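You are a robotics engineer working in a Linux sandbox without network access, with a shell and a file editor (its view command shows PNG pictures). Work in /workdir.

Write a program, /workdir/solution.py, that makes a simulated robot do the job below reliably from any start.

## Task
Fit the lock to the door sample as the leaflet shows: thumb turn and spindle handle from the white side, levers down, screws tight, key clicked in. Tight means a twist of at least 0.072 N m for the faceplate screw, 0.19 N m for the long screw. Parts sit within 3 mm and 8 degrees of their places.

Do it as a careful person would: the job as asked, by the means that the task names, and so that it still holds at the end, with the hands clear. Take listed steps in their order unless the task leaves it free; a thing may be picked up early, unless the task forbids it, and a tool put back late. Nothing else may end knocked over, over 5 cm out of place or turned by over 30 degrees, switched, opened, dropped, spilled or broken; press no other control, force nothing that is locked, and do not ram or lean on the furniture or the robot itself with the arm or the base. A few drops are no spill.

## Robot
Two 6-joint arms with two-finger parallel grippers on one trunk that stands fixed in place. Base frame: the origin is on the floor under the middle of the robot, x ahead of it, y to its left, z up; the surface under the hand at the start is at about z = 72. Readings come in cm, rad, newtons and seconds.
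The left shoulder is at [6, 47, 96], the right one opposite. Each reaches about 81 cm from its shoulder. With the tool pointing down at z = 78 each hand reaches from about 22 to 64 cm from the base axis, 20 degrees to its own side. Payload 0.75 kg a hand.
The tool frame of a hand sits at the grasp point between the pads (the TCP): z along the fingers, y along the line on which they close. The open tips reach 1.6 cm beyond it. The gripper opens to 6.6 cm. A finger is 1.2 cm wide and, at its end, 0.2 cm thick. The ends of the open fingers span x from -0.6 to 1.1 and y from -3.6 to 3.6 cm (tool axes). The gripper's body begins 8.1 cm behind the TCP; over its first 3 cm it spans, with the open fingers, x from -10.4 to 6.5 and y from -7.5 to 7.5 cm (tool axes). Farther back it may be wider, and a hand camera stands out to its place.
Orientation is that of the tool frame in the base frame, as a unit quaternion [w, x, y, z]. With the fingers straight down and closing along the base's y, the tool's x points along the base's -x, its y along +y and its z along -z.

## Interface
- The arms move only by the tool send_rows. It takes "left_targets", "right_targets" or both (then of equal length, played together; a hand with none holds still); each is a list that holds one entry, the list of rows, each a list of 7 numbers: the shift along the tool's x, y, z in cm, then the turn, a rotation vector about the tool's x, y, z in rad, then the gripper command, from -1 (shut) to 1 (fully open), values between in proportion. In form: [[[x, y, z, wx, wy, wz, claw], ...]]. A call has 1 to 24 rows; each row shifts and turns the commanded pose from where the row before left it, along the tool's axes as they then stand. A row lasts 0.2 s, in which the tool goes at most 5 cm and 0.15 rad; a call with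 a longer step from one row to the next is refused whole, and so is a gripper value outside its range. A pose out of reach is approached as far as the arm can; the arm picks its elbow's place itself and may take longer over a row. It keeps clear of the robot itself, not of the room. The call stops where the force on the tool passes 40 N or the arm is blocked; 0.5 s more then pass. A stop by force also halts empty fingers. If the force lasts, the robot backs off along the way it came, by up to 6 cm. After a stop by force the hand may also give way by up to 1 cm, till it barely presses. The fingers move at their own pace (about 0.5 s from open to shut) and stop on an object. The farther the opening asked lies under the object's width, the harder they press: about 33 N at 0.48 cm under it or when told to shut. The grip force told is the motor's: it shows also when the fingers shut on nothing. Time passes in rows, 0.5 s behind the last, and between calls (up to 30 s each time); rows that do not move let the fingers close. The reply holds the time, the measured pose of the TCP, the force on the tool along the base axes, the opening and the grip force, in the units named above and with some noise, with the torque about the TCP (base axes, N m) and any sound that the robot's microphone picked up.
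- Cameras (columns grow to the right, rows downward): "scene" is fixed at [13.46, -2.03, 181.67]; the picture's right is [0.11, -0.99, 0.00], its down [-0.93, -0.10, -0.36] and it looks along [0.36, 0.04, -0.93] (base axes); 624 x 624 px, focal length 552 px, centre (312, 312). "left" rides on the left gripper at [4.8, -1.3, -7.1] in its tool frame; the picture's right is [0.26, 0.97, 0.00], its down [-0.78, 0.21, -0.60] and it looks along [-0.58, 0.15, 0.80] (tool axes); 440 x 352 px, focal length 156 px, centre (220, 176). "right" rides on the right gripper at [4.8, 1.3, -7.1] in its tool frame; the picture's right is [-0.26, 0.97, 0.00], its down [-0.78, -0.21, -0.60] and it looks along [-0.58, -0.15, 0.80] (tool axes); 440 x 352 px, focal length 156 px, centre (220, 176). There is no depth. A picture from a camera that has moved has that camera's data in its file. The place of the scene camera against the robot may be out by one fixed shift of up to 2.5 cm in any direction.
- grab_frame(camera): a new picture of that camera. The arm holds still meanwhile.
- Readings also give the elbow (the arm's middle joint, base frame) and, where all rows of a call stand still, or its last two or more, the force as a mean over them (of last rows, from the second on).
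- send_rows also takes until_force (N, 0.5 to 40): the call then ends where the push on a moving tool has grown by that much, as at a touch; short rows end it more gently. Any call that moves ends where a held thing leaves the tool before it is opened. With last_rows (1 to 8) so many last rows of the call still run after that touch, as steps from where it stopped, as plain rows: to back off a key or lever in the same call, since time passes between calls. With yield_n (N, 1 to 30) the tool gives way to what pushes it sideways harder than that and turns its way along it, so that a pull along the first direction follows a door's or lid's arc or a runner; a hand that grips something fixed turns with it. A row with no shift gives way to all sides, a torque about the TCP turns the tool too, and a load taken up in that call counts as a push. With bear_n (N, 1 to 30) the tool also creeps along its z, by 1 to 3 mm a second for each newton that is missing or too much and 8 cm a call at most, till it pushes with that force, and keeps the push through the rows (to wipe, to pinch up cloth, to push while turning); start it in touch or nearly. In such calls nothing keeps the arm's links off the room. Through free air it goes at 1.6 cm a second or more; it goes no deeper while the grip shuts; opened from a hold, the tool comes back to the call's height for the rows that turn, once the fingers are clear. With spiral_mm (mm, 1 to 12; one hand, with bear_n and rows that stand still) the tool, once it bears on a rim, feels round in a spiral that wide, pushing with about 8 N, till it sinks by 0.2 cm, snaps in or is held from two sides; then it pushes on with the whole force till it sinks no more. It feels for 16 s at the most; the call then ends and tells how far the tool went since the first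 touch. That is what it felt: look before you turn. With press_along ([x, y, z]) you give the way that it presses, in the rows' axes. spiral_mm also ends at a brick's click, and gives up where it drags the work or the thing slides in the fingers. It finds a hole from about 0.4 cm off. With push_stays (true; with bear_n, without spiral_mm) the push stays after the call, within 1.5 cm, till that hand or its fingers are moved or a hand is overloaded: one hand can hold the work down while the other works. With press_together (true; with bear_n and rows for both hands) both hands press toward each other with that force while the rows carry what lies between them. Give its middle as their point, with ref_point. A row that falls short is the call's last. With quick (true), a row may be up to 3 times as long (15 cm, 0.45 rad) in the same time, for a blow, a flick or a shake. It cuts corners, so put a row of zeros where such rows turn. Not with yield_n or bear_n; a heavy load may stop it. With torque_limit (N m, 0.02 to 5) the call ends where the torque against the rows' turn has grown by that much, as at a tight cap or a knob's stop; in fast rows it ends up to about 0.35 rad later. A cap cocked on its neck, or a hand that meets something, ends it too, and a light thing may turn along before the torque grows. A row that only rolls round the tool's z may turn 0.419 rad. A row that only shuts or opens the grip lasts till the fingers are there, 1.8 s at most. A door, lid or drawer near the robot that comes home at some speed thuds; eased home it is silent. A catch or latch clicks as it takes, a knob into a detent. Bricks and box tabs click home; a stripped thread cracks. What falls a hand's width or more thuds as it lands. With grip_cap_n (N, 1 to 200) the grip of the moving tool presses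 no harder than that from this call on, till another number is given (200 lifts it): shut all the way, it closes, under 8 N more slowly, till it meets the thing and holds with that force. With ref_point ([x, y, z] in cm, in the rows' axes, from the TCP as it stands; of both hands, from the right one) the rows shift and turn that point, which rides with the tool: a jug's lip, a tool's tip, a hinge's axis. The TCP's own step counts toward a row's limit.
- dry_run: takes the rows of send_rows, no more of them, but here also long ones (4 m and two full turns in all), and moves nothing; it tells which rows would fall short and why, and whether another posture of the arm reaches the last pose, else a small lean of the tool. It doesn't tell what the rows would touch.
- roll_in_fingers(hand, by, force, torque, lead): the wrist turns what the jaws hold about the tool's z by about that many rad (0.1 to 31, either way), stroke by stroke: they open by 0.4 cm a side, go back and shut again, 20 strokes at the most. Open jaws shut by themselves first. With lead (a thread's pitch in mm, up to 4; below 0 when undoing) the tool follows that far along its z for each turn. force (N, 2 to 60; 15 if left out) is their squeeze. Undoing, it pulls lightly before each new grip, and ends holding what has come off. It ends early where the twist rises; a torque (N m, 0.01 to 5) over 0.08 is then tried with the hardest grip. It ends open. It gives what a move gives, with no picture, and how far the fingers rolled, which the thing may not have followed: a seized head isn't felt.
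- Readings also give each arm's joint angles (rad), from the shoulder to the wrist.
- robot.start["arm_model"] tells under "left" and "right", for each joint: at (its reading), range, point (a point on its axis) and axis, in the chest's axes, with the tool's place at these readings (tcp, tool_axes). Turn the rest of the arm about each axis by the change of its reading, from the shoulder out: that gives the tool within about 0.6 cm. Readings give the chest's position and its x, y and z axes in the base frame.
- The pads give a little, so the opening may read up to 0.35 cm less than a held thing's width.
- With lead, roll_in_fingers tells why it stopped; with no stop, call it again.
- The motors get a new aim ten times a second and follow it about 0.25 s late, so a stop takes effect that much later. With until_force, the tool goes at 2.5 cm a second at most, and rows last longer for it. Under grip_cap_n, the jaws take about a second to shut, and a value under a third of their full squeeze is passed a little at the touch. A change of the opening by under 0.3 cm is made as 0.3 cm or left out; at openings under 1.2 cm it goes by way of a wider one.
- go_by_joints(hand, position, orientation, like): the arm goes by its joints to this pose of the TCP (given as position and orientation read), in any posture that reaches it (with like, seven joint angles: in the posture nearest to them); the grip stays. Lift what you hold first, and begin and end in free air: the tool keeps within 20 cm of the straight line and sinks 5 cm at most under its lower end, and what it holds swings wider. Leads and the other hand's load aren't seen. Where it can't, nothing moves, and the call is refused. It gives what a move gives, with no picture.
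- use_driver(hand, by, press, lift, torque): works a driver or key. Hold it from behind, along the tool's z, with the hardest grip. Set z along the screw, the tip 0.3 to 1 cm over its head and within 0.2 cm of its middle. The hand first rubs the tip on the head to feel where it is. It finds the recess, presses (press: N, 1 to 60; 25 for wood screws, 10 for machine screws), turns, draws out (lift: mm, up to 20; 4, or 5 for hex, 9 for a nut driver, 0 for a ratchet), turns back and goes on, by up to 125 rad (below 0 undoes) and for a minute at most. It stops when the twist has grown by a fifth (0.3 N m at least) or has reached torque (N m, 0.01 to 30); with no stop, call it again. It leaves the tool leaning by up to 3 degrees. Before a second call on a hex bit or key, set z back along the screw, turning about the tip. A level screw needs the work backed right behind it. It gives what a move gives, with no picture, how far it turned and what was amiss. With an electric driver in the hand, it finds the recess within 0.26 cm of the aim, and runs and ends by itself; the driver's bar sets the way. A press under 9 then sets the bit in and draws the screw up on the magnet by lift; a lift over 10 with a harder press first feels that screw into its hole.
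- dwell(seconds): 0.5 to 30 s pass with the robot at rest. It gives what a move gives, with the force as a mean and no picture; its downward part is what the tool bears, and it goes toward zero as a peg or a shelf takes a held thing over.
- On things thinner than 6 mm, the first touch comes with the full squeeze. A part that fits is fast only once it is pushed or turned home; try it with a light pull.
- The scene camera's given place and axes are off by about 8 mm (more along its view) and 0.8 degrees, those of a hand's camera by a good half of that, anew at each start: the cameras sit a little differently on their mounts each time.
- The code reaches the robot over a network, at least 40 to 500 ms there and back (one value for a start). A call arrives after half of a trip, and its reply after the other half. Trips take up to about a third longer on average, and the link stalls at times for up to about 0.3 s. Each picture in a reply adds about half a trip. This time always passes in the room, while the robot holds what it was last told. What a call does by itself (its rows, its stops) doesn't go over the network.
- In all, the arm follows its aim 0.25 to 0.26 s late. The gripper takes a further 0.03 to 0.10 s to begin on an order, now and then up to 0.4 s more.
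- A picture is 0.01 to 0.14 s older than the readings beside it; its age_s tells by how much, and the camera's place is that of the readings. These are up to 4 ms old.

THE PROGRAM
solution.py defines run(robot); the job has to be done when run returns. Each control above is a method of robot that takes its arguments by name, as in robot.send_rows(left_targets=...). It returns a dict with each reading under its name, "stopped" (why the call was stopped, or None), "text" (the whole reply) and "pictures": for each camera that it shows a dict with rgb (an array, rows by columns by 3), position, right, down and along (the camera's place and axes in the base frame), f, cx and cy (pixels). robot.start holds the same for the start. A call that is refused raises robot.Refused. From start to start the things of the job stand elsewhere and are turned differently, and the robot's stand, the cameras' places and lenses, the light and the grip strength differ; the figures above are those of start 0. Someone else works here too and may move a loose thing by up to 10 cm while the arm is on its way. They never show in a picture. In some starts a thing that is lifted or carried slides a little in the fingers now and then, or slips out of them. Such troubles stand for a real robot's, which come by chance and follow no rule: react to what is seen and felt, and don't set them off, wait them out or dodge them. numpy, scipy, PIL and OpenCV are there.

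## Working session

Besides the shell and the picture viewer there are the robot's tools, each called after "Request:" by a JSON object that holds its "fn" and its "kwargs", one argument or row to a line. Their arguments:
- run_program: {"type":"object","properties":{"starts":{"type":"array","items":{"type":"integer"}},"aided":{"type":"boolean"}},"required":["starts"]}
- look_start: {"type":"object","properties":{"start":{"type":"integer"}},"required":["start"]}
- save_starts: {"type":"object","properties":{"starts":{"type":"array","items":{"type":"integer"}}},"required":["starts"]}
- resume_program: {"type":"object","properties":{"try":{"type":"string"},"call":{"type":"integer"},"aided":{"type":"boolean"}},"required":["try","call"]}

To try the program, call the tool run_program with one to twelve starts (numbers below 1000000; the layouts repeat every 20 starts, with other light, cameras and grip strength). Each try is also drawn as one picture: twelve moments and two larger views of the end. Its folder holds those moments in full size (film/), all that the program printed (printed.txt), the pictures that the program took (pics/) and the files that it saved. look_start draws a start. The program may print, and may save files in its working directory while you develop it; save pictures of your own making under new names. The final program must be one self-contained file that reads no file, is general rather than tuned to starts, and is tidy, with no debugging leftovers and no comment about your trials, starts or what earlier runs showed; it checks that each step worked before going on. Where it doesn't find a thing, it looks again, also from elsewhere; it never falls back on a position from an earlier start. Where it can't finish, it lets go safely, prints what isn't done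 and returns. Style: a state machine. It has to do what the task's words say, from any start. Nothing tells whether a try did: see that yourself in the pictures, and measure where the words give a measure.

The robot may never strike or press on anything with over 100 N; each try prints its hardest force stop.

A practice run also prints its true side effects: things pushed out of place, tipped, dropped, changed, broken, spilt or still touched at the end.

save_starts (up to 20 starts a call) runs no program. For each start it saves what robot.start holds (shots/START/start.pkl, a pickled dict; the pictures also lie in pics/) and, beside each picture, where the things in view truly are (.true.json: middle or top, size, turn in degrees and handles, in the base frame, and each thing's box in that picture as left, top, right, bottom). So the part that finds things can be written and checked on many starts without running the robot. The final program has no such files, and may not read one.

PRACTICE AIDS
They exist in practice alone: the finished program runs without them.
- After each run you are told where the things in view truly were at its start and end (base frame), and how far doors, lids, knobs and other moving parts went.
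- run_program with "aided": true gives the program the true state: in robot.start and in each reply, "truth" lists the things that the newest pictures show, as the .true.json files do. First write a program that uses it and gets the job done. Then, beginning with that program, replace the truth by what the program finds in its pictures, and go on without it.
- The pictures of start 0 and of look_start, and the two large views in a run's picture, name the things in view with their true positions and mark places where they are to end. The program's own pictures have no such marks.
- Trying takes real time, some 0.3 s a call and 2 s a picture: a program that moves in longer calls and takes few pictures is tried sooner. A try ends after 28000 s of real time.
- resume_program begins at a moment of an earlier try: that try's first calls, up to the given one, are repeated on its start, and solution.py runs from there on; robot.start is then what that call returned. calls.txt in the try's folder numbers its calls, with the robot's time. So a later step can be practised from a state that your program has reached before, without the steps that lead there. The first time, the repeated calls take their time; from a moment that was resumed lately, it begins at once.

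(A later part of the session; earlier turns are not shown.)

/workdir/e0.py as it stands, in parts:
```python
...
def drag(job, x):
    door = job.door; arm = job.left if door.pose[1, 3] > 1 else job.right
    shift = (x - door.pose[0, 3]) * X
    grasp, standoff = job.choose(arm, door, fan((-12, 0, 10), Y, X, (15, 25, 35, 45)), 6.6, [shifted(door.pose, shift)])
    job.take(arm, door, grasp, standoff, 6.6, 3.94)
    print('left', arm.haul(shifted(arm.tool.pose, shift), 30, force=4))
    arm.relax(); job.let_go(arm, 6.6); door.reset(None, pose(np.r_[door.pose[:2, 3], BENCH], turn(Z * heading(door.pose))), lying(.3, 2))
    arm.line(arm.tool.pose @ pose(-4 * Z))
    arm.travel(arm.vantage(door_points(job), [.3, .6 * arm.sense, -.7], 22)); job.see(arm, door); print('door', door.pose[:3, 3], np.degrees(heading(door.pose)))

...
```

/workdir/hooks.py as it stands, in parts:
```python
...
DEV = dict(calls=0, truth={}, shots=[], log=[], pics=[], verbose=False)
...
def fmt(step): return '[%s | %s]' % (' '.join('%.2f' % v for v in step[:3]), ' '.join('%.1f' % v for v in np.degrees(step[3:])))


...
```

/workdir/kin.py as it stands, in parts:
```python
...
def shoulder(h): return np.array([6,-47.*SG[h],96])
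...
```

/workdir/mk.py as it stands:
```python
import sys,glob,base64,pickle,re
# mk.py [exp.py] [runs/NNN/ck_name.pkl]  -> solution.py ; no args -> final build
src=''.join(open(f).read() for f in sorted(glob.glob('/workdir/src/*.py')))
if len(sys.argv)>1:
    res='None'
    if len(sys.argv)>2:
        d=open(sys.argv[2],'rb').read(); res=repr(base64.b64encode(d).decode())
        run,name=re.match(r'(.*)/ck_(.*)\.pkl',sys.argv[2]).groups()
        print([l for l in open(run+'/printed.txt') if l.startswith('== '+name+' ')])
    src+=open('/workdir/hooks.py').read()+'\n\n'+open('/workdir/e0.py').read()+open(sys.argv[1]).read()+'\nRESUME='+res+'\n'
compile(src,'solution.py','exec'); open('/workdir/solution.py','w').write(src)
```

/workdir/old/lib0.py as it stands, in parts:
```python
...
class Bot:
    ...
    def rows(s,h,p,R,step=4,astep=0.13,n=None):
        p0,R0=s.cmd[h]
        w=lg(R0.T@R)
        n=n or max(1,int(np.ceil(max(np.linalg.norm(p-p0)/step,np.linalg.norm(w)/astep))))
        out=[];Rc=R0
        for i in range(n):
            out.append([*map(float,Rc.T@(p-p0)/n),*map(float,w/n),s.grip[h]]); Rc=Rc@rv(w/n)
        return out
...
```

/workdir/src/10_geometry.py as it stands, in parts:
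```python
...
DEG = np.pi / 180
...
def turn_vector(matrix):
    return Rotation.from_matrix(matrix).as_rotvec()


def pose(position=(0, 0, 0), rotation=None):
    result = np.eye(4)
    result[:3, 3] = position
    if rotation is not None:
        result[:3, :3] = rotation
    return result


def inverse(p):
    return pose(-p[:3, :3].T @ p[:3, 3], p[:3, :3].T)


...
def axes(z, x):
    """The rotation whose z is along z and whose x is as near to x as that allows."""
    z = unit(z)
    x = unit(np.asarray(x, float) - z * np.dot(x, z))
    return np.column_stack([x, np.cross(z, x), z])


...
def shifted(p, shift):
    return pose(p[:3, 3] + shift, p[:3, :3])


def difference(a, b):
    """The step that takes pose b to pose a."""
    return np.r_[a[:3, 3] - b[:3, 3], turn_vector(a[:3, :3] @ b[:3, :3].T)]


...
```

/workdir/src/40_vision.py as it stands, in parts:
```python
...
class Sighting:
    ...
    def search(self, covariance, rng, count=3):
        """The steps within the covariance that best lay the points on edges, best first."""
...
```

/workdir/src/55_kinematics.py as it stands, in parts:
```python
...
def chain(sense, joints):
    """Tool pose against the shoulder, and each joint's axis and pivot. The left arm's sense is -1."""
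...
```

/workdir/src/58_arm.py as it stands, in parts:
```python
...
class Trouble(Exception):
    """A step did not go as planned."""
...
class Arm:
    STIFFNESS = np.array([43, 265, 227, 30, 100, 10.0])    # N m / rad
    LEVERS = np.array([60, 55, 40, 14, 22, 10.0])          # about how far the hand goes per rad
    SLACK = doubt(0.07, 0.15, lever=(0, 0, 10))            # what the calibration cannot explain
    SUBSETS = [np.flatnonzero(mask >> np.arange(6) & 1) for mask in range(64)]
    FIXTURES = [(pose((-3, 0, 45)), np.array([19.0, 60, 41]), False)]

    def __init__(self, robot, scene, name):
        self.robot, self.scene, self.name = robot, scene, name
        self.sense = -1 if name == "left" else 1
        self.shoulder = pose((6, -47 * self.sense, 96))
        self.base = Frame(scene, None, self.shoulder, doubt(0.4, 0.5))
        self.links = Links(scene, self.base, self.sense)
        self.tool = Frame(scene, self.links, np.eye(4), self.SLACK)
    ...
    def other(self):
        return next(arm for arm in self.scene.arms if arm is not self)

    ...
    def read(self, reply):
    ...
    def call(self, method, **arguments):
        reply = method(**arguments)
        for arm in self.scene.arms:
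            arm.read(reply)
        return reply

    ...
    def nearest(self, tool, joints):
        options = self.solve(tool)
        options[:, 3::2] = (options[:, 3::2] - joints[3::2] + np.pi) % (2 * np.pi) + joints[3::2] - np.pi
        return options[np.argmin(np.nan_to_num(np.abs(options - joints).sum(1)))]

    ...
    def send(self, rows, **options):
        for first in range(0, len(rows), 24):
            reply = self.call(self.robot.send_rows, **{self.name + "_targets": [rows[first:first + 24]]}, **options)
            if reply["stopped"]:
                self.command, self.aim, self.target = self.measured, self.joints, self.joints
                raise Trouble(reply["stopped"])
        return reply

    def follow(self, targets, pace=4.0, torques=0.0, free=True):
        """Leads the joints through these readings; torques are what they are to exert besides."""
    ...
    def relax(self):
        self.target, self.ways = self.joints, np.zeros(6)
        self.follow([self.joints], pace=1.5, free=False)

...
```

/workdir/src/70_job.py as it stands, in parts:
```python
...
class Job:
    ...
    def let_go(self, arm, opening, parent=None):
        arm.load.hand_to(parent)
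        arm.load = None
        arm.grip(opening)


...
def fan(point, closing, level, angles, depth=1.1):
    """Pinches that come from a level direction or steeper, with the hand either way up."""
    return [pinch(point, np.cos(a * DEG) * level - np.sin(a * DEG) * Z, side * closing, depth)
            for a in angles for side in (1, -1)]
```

```bash
cd /workdir && tail -n +10 runs/012_start2/printed.txt | cut -c1-170 | head -40
```

```text
  fit7 c24 l door sup 0.89 ext 158 [-0.01 0.02 0.02 | -0.0 0.0 -0.0] chi 0.8
  [36] left hand out of reach, approached as far as the arm can: row 1 (row 1: the arm would meet the robot's body; short by 0.7 cm and 0.0 rad)
  [37] left hand out of reach, approached as far as the arm can: row 1 (row 1: the arm would meet the robot's body; short by 1.1 cm and 0.017 rad)
  [38] left hand out of reach, approached as far as the arm can: row 1 (row 1: the arm would meet the robot's body; short by 1.3 cm and 0.017 rad)
  [39] left hand out of reach, approached as far as the arm can: row 1 (row 1: the arm would meet the robot's body; short by 1.3 cm and 0.017 rad)
  [40] left hand out of reach, approached as far as the arm can: row 1 (row 1: the arm would meet the robot's body; short by 1.4 cm and 0.017 rad)
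  [41] left hand out of reach, approached as far as the arm can: row 1 (row 1: the arm would meet the robot's body; short by 1.3 cm and 0.017 rad)
  [42] left hand out of reach, approached as far as the arm can: row 1 (row 1: the arm would meet the robot's body; short by 1.3 cm and 0.017 rad)
  [43] left hand out of reach, approached as far as the arm can: row 1 (row 1: the arm would meet the robot's body; short by 1.3 cm and 0.017 rad)
left 3.703118991486413
  [47] stops so far: 1, the hardest at 40 N | stopped in row 4 (left hand): the force on the tool passed its limit at 40 N (the readings are from after the stop); the com
Traceback (most recent call last):
  File "solution.py", line 1318, in run
    develop(job)
    ~~~~~~~^^^^^
  File "solution.py", line 1367, in develop
    survey(job); drag(job, 47.5); checkpoint(job, 'dragged')
                 ~~~~^^^^^^^^^^^
  File "solution.py", line 1362, in drag
    arm.travel(arm.vantage(door_points(job), [.3, .6 * arm.sense, -.7], 22)); job.see(arm, door); print('door', door.pose[:3, 3], np.degrees(heading(door.pose)))
    ~~~~~~~~~~^^^^^^^^^^^^^^^^^^^^^^^^^^^^^^^^^^^^^^^^^^^^^^^^^^^^^^^^^^^^^^
  File "solution.py", line 1070, in travel
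    self.follow(self.route(goal, **limits), pace)
    ~~~~~~~~~~~^^^^^^^^^^^^^^^^^^^^^^^^^^^^^^^^^^
  File "solution.py", line 1065, in follow
    self.send(self.rows_to(aims, pace))
    ~~~~~~~~~^^^^^^^^^^^^^^^^^^^^^^^^^^
  File "solution.py", line 1054, in send
    raise Trouble(reply["stopped"])
<run_path>.Trouble: stopped in row 4 (left hand): the force on the tool passed its limit at 40 N (the readings are from after the stop); the commanded pose is now the mea

cpu 5
```

View /workdir/runs/012_start2/film.png

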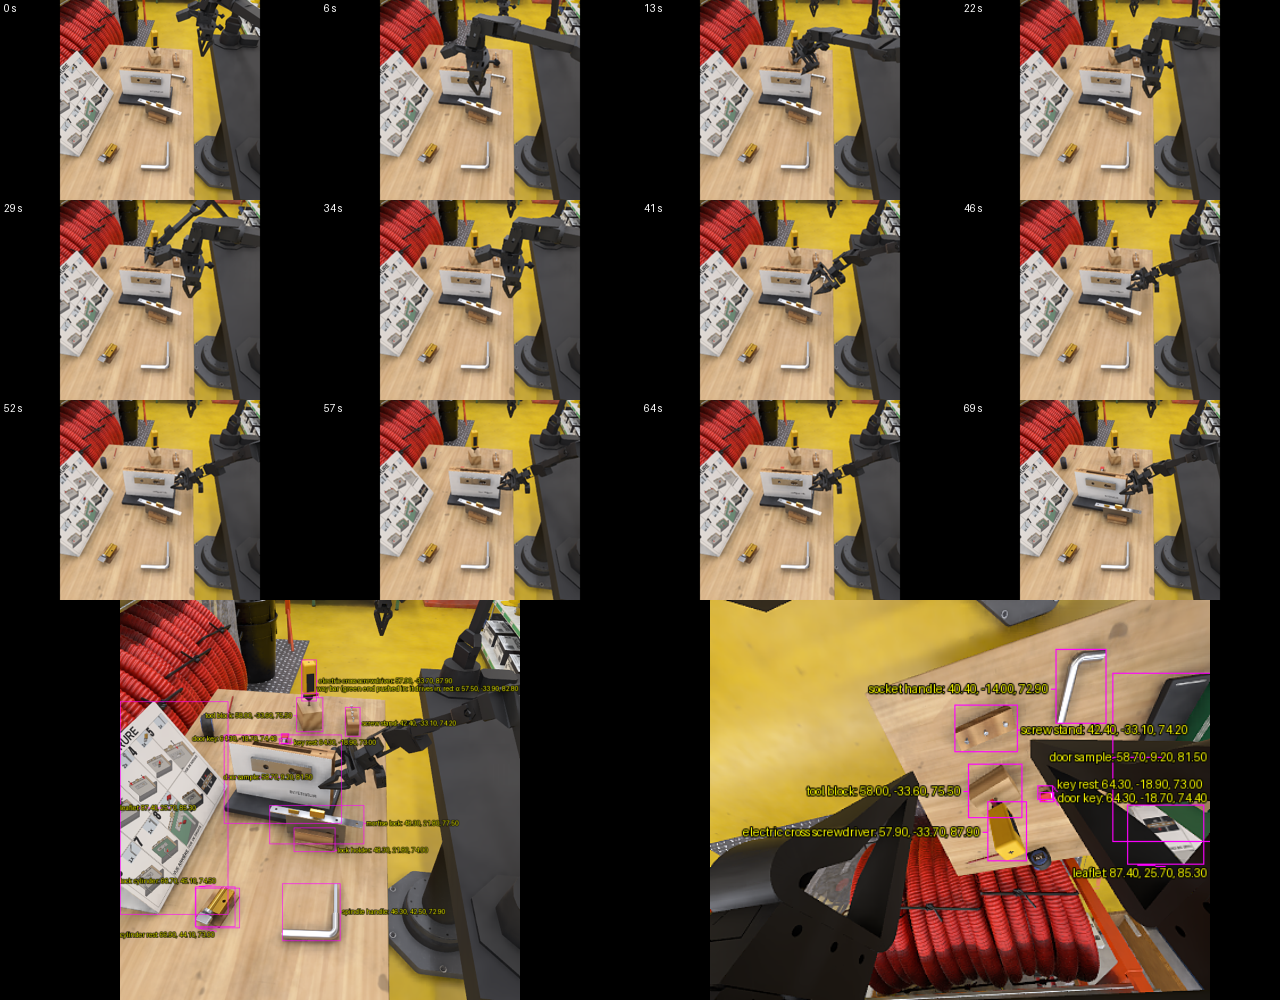

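```bash
cd /workdir && cat > e2.py <<'EOF'
import re
def develop(job):
    arm = job.left; r = arm.robot
    arm.other.follow([np.array([-.5, 0, 1.3, 0, 1.5, 0])])
    def probe(tag, way, A, step):
        cur = arm.command; rows = []
        seq = list(way) + [shifted(A, np.array(step) * k) for k in range(24 - len(way))]
        for T in seq:
            c = inverse(cur) @ T; rows.append([*c[:3, 3].tolist(), *turn_vector(c[:3, :3]).tolist(), 1]); cur = T
        t = r._r.dry_run(left_targets=[rows])['text']
        m = re.search(r'row[s]? (\d+)', t); k = int(m.group(1)) - 1 if m else None
        if k is None: print(tag, 'free', t[:80].replace('\n', ' ')); return
        q = arm.nearest(seq[k], arm.joints); piv = chain(-1, q)[2] + arm.shoulder[:3, 3]
        print(tag, k, seq[k][:3, 3], 'wrist', piv[3], t[:170].replace('\n', ' '))
    DN = axes(-Z, -X)
    probe('top y10', [], pose((8, 10, 112), DN), (0, 0, -1))
    probe('top y22', [], pose((12, 22, 112), DN), (0, 0, -1))
    probe('top y0', [], pose((6, 0, 112), DN), (0, 0, -1))
    for z in (76, 82, 88, 94):
        probe('front z%d' % z, [], pose((36, 10, z), DN), (-1, 0, 0))
    probe('front y40', [], pose((40, 40, 78), DN), (-1, 0, 0))
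    probe('front y55', [], pose((40, 55, 78), DN), (-1, 0, 0))
    for z in (80, 86, 92):
        for a in (0, 25, 45):
            probe('fwd z%d a%d' % (z, a), [], pose((48, 5, z), axes([np.cos(a * DEG), 0, -np.sin(a * DEG)], -Z)), (-1, 0, 0))
    for z in (80, 88):
        probe('back z%d' % z, [], pose((30, 10, z), axes([-.5, 0, -.85], X)), (-1, 0, 0))
EOF
python3 mk.py e2.py
```

```text
(no output)
```

Request:
{"fn": "run_program", "kwargs": {
  "starts": [2]
}}

```text
start 2: the program ran to its end; ended at 7 s after 21 calls; force stops 0; side effects: none; picture: runs/013_start2/film.png
truly, at the start (base frame, cm): mortise lock middle [48.0, 20.5, 77.5], turned -108.0 degrees; lock cylinder middle [66.7, 45.1, 74.5], turned -172.0 degrees; spindle handle middle [46.3, 42.5, 72.9], turned 5.0 degrees; socket handle middle [40.4, -14.0, 72.9], turned -10.0 degrees; door key middle [64.3, -18.7, 74.4], turned -83.0 degrees; lock holder middle [48.0, 20.5, 74.0], turned -108.0 degrees; door sample middle [57.0, 5.0, 81.2], turned -90.0 degrees; screw stand middle [42.4, -33.1, 74.2], turned -82.0 degrees; electric cross screwdriver middle [57.9, -33.7, 87.9], turned -68.0 degrees
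truly, at the end (base frame, cm): mortise lock middle [48.0, 20.5, 77.5], turned -108.0 degrees; lock cylinder middle [66.7, 45.1, 74.5], turned -172.0 degrees; spindle handle middle [46.3, 42.5, 72.9], turned 5.0 degrees; socket handle middle [40.4, -14.0, 72.9], turned -10.0 degrees; lock holder middle [48.0, 20.5, 74.0], turned -108.0 degrees; door sample middle [57.0, 5.0, 81.2], turned -90.0 degrees
 76.] wrist [22.   10.   95.98] left hand would fall short: row 15, 16, 17, 18, 19, 20, 21, 22, 23, 24 (row 15: the arm would meet the robot's body; short by 0.9 cm and 0.0 rad; no clear posture reaches
front z82 18 [18. 10. 82.] wrist [ 18.    10.   101.98] left hand would fall short: row 19, 20, 21, 22, 23, 24 (row 19: the arm would meet the robot's body; short by 0.9 cm and 0.0 rad; no clear posture reaches the last pose f
front z88 free every row is in reach
front z94 free every row is in reach
front y40 20 [20. 40. 78.] wrist [20.   40.   97.98] left hand would fall short: row 21, 22, 23, 24 (row 21: the arm would meet the robot's body; short by 0.4 cm and 0.0 rad; no clear posture reaches the last pose from here
front y55 19 [21. 55. 78.] wrist [21.   55.   97.98] left hand would fall short: row 20, 21, 22, 23, 24 (row 20: the arm would meet the robot's body; short by 1.2 cm and 0.0 rad; no clear posture reaches the last pose from 
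fwd z80 a0 8 [40.  5. 80.] wrist [20.02  5.   80.  ] left hand would fall short: row 9, 10, 11, 12, 13, 14, 15, 16, 17, 18, 19, 20, 21, 22, 23, 24 (row 9: the arm would meet the robot's body; short by 0.5 cm and 0.0 rad; no
fwd z80 a25 16 [32.  5. 80.] wrist [13.89  5.   88.44] left hand would fall short: row 17, 18, 19, 20, 21, 22, 23, 24 (row 17: the arm would meet the robot's body; short by 1.3 cm and 0.0 rad; no clear posture reaches the las
fwd z80 a45 21 [27.  5. 80.] wrist [12.87  5.   94.13] left hand would fall short: row 22, 23, 24 (row 22: the arm would meet the robot's body; short by 1.0 cm and 0.0 rad; no clear posture reaches the last pose from here; it
fwd z86 a0 13 [35.  5. 86.] wrist [15.02  5.   86.  ] left hand would fall short: row 14, 15, 16, 17, 18, 19, 20, 21, 22, 23, 24 (row 14: the arm would meet the robot's body; short by 1.2 cm and 0.0 rad; no clear posture rea
fwd z86 a25 free every row is in reach
fwd z86 a45 free every row is in reach
fwd z92 a0 free every row is in reach
fwd z92 a25 free every row is in reach
fwd z92 a45 free every row is in reach
back z80 0 [30. 10. 80.] wrist [40.13 10.   97.22] left hand would fall short: row 1, 2, 3, 4, 5, 6, 7, 8, 9, 10, 11, 12, 13, 14, 15, 16, 17, 18, 19, 20, 21, 22, 23, 24 (row 1: joint 6 at its end (1 is at the shoulder); s
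back z88 0 [30. 10. 88.] wrist [ 40.13  10.   105.22] left hand would fall short: row 1, 2, 3, 4, 5, 6, 7, 8, 9, 10, 11, 12, 13, 14, 15, 16, 17, 18, 19, 20, 21, 22, 23, 24 (row 1: joint 6 at its end (1 is at the shoulder); s
cpu 1
```

```bash
cd /workdir && head -12 runs/013_start2/printed.txt | cut -c1-250
```

```text
  fit0 c0 l fingers sup 0.89 ext 250 [0.54 -0.43 -0.17 | -0.0 0.2 -0.1] chi 1.9
  fit1 c0 r fingers sup 0.89 ext 244 [-0.14 0.82 -0.52 | -0.2 0.3 0.5] chi 2.8
top y10 free every row is in reach
top y22 free every row is in reach
top y0 free every row is in reach
front z76 14 [22. 10. 76.] wrist [22.   10.   95.98] left hand would fall short: row 15, 16, 17, 18, 19, 20, 21, 22, 23, 24 (row 15: the arm would meet the robot's body; short by 0.9 cm and 0.0 rad; no clear posture reaches
front z82 18 [18. 10. 82.] wrist [ 18.    10.   101.98] left hand would fall short: row 19, 20, 21, 22, 23, 24 (row 19: the arm would meet the robot's body; short by 0.9 cm and 0.0 rad; no clear posture reaches the last pose f
front z88 free every row is in reach
front z94 free every row is in reach
front y40 20 [20. 40. 78.] wrist [20.   40.   97.98] left hand would fall short: row 21, 22, 23, 24 (row 21: the arm would meet the robot's body; short by 0.4 cm and 0.0 rad; no clear posture reaches the last pose from here
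front y55 19 [21. 55. 78.] wrist [21.   55.   97.98] left hand would fall short: row 20, 21, 22, 23, 24 (row 20: the arm would meet the robot's body; short by 1.2 cm and 0.0 rad; no clear posture reaches the last pose from 
fwd z80 a0 8 [40.  5. 80.] wrist [20.02  5.   80.  ] left hand would fall short: row 9, 10, 11, 12, 13, 14, 15, 16, 17, 18, 19, 20, 21, 22, 23, 24 (row 9: the arm would meet the robot's body; short by 0.5 cm and 0.0 rad; no
```

```bash
cd /workdir && python3 - <<'EOF'
s=open('src/58_arm.py').read()
s=s.replace("FIXTURES = [(pose((-3, 0, 45)), np.array([19.0, 60, 41]), False)]","FIXTURES = [(pose((-1, 0, 41)), np.array([18.5, 70, 41.5]), False)]")
s=s.replace('''            if reply["stopped"]:
                self.command, self.aim, self.target = self.measured, self.joints, self.joints
                raise Trouble(reply["stopped"])
        return reply
''','''            if reply["stopped"] or "out of reach" in reply["text"]:
                self.rest()
                raise Trouble(reply["stopped"] or f"the {self.name} arm fell short")
        return reply

    def rest(self):
        """Sets the aim to where the arm is; so it is known again after a move that was cut short."""
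        self.aim, self.target, self.ways = self.joints + self.friction.sag, self.joints, np.zeros(6)
        self.command = self.shoulder @ chain(self.sense, self.aim)[0]
        x, y, z, w = Rotation.from_matrix(self.command[:3, :3]).as_quat().tolist()
        self.call(self.robot.go_by_joints, hand=self.name, position=self.command[:3, 3].tolist(),
                  orientation=[w, x, y, z], like=np.insert(self.aim, 2, 0).tolist())
''')
open('src/58_arm.py','w').write(s)
s=open('e0.py').read()
s=s.replace("fan((-12, 0, 10), Y, X, (15, 25, 35, 45))","fan((-12, 0, 11), Y, X, (35, 42, 50))")
s=s.replace("    arm.relax(); job.let_go(arm, 6.6)","    p0 = arm.tool.pose; arm.rest(); print('rest', fmt(difference(arm.tool.pose, p0)), arm.force, DEV['clock']); job.let_go(arm, 6.6)")
open('e0.py','w').write(s)
EOF
python3 mk.py e1.py
```

```text
(no output)
```

Request:
{"fn": "run_program", "kwargs": {
  "starts": [2],
  "aided": true
}}

```text
start 2: the program ran to its end; ended at 58 s after 39 calls; force stops 0; side effects: wj door is still touched; picture: runs/014_start2/film.png
truly, at the start (base frame, cm): mortise lock middle [48.0, 20.5, 77.5], turned -108.0 degrees; lock cylinder middle [66.7, 45.1, 74.5], turned -172.0 degrees; spindle handle middle [46.3, 42.5, 72.9], turned 5.0 degrees; socket handle middle [40.4, -14.0, 72.9], turned -10.0 degrees; door key middle [64.3, -18.7, 74.4], turned -83.0 degrees; lock holder middle [48.0, 20.5, 74.0], turned -108.0 degrees; door sample middle [57.0, 5.0, 81.2], turned -90.0 degrees; screw stand middle [42.4, -33.1, 74.2], turned -82.0 degrees; electric cross screwdriver middle [57.9, -33.7, 87.9], turned -68.0 degrees
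truly, at the end (base frame, cm): mortise lock middle [48.0, 20.5, 77.5], turned -108.0 degrees; lock cylinder middle [66.7, 45.1, 74.5], turned -172.0 degrees; spindle handle middle [46.3, 42.5, 72.9], turned 5.0 degrees; socket handle middle [40.4, -14.0, 72.9], turned -10.0 degrees; door key middle [64.3, -18.7, 74.4], turned -83.0 degrees; door sample middle [50.6, 5.1, 81.2], turned -89.0 degrees; lock holder middle [48.0, 20.5, 74.0], turned -108.0 degrees; electric cross screwdriver middle [57.9, -33.7, 87.9], turned -68.0 degrees; way bar (green end pushed in: it drives in; red: o middle [57.5, -33.9, 82.8], slid to 0.5 (shut -0.5, open 0.5); screw stand middle [42.4, -33.1, 74.2], turned -82.0 degrees; tool block middle [58.0, -33.6, 75.5], turned -68.0 degrees; key rest middle [64.3, -18.9, 73.0], turned -83.0 degrees
truly, parts that move: way bar (green end pushed in: it drives in; red: o slides from -5 (shut) to 5 (open) mm: 5 at the start, 5 to 5 on the way, 5 at the end
  fit0 c0 l fingers sup 0.89 ext 250 [0.54 -0.43 -0.17 | -0.0 0.2 -0.1] chi 1.9
  fit1 c0 r fingers sup 0.89 ext 244 [-0.14 0.82 -0.52 | -0.2 0.3 0.5] chi 2.8
  fit2 c10 l door sup 0.84 ext 628 [-0.67 -1.42 0.53 | -4.2 2.0 1.7] chi 2.6
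  fit3 c12 l door sup 0.83 ext 472 [0.56 -0.15 0.29 | -0.8 -1.2 0.2] chi 1.7
left offsets [ 1.24 -0.04  0.59 -4.21  0.44  0.51] sag [ 2.53 -6.59  6.81  4.23 -4.35 -4.53] drag [ 0.79 11.38  6.07  4.26  3.76  3.41]
  fit4 c15 r door sup 0.88 ext 637 [0.17 -0.02 -0.01 | 0.4 0.4 -0.7] chi 0.4
  fit5 c17 r door sup 0.84 ext 510 [-0.05 0.05 0.10 | -0.3 0.2 0.2] chi 1.7
right offsets [ 0.13  0.61 -0.78 -0.29  0.27 -0.66] sag [ 2.17 -8.49 -1.21 -7.76 -2.8   2.13] drag [ 1.86 11.35  7.3   3.52  5.24  3.58]
  fit6 c22 l door sup 0.84 ext 225 [0.02 0.09 -0.07 | 0.0 0.1 -0.2] chi 1.0
  fit7 c24 l door sup 0.78 ext 195 [0.01 -0.02 0.02 | -0.0 -0.0 -0.1] chi 0.7
  [38] left hand out of reach, approached as far as the arm can: row 1 (row 1: the arm would meet the robot's body; short by 0.5 cm and 0.0 rad)
Traceback (most recent call last):
  File "solution.py", line 1326, in run
    develop(job)
    ~~~~~~~^^^^^
  File "solution.py", line 1375, in develop
    survey(job); drag(job, 47.5); checkpoint(job, 'dragged')
                 ~~~~^^^^^^^^^^^
  File "solution.py", line 1367, in drag
    print('left', arm.haul(shifted(arm.tool.pose, shift), 30, force=4))
                  ~~~~~~~~^^^^^^^^^^^^^^^^^^^^^^^^^^^^^^^^^^^^^^^^^^^^
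  File "solution.py", line 1130, in haul
    self.lean(stop, force)
    ~~~~~~~~~^^^^^^^^^^^^^
  File "solution.py", line 1119, in lean
    self.follow(self.track([goal]), torques=force @ self.tool.effect()[:3, self.links.slot] / 100, free=False)
    ~~~~~~~~~~~^^^^^^^^^^^^^^^^^^^^^^^^^^^^^^^^^^^^^^^^^^^^^^^^^^^^^^^^^^^^^^^^^^^^^^^^^^^^^^^^^^^^^^^^^^^^^^^
  File "solution.py", line 1073, in follow
    self.send(self.rows_to(aims, pace))
    ~~~~~~~~~^^^^^^^^^^^^^^^^^^^^^^^^^^
  File "solution.py", line 1054, in send
    raise Trouble(reply["stopped"] or f"the {self.name} arm fell short")
<run_path>.Trouble: the left arm fell short

cpu 5
```

```bash
cd /workdir && tail -n +10 runs/014_start2/printed.txt | cut -c1-170 | head -34
```

```text
  fit7 c24 l door sup 0.78 ext 195 [0.01 -0.02 0.02 | -0.0 -0.0 -0.1] chi 0.7
  [38] left hand out of reach, approached as far as the arm can: row 1 (row 1: the arm would meet the robot's body; short by 0.5 cm and 0.0 rad)
Traceback (most recent call last):
  File "solution.py", line 1326, in run
    develop(job)
    ~~~~~~~^^^^^
  File "solution.py", line 1375, in develop
    survey(job); drag(job, 47.5); checkpoint(job, 'dragged')
                 ~~~~^^^^^^^^^^^
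  File "solution.py", line 1367, in drag
    print('left', arm.haul(shifted(arm.tool.pose, shift), 30, force=4))
                  ~~~~~~~~^^^^^^^^^^^^^^^^^^^^^^^^^^^^^^^^^^^^^^^^^^^^
  File "solution.py", line 1130, in haul
    self.lean(stop, force)
    ~~~~~~~~~^^^^^^^^^^^^^
  File "solution.py", line 1119, in lean
    self.follow(self.track([goal]), torques=force @ self.tool.effect()[:3, self.links.slot] / 100, free=False)
    ~~~~~~~~~~~^^^^^^^^^^^^^^^^^^^^^^^^^^^^^^^^^^^^^^^^^^^^^^^^^^^^^^^^^^^^^^^^^^^^^^^^^^^^^^^^^^^^^^^^^^^^^^^
  File "solution.py", line 1073, in follow
    self.send(self.rows_to(aims, pace))
    ~~~~~~~~~^^^^^^^^^^^^^^^^^^^^^^^^^^
  File "solution.py", line 1054, in send
    raise Trouble(reply["stopped"] or f"the {self.name} arm fell short")
<run_path>.Trouble: the left arm fell short

cpu 5
```

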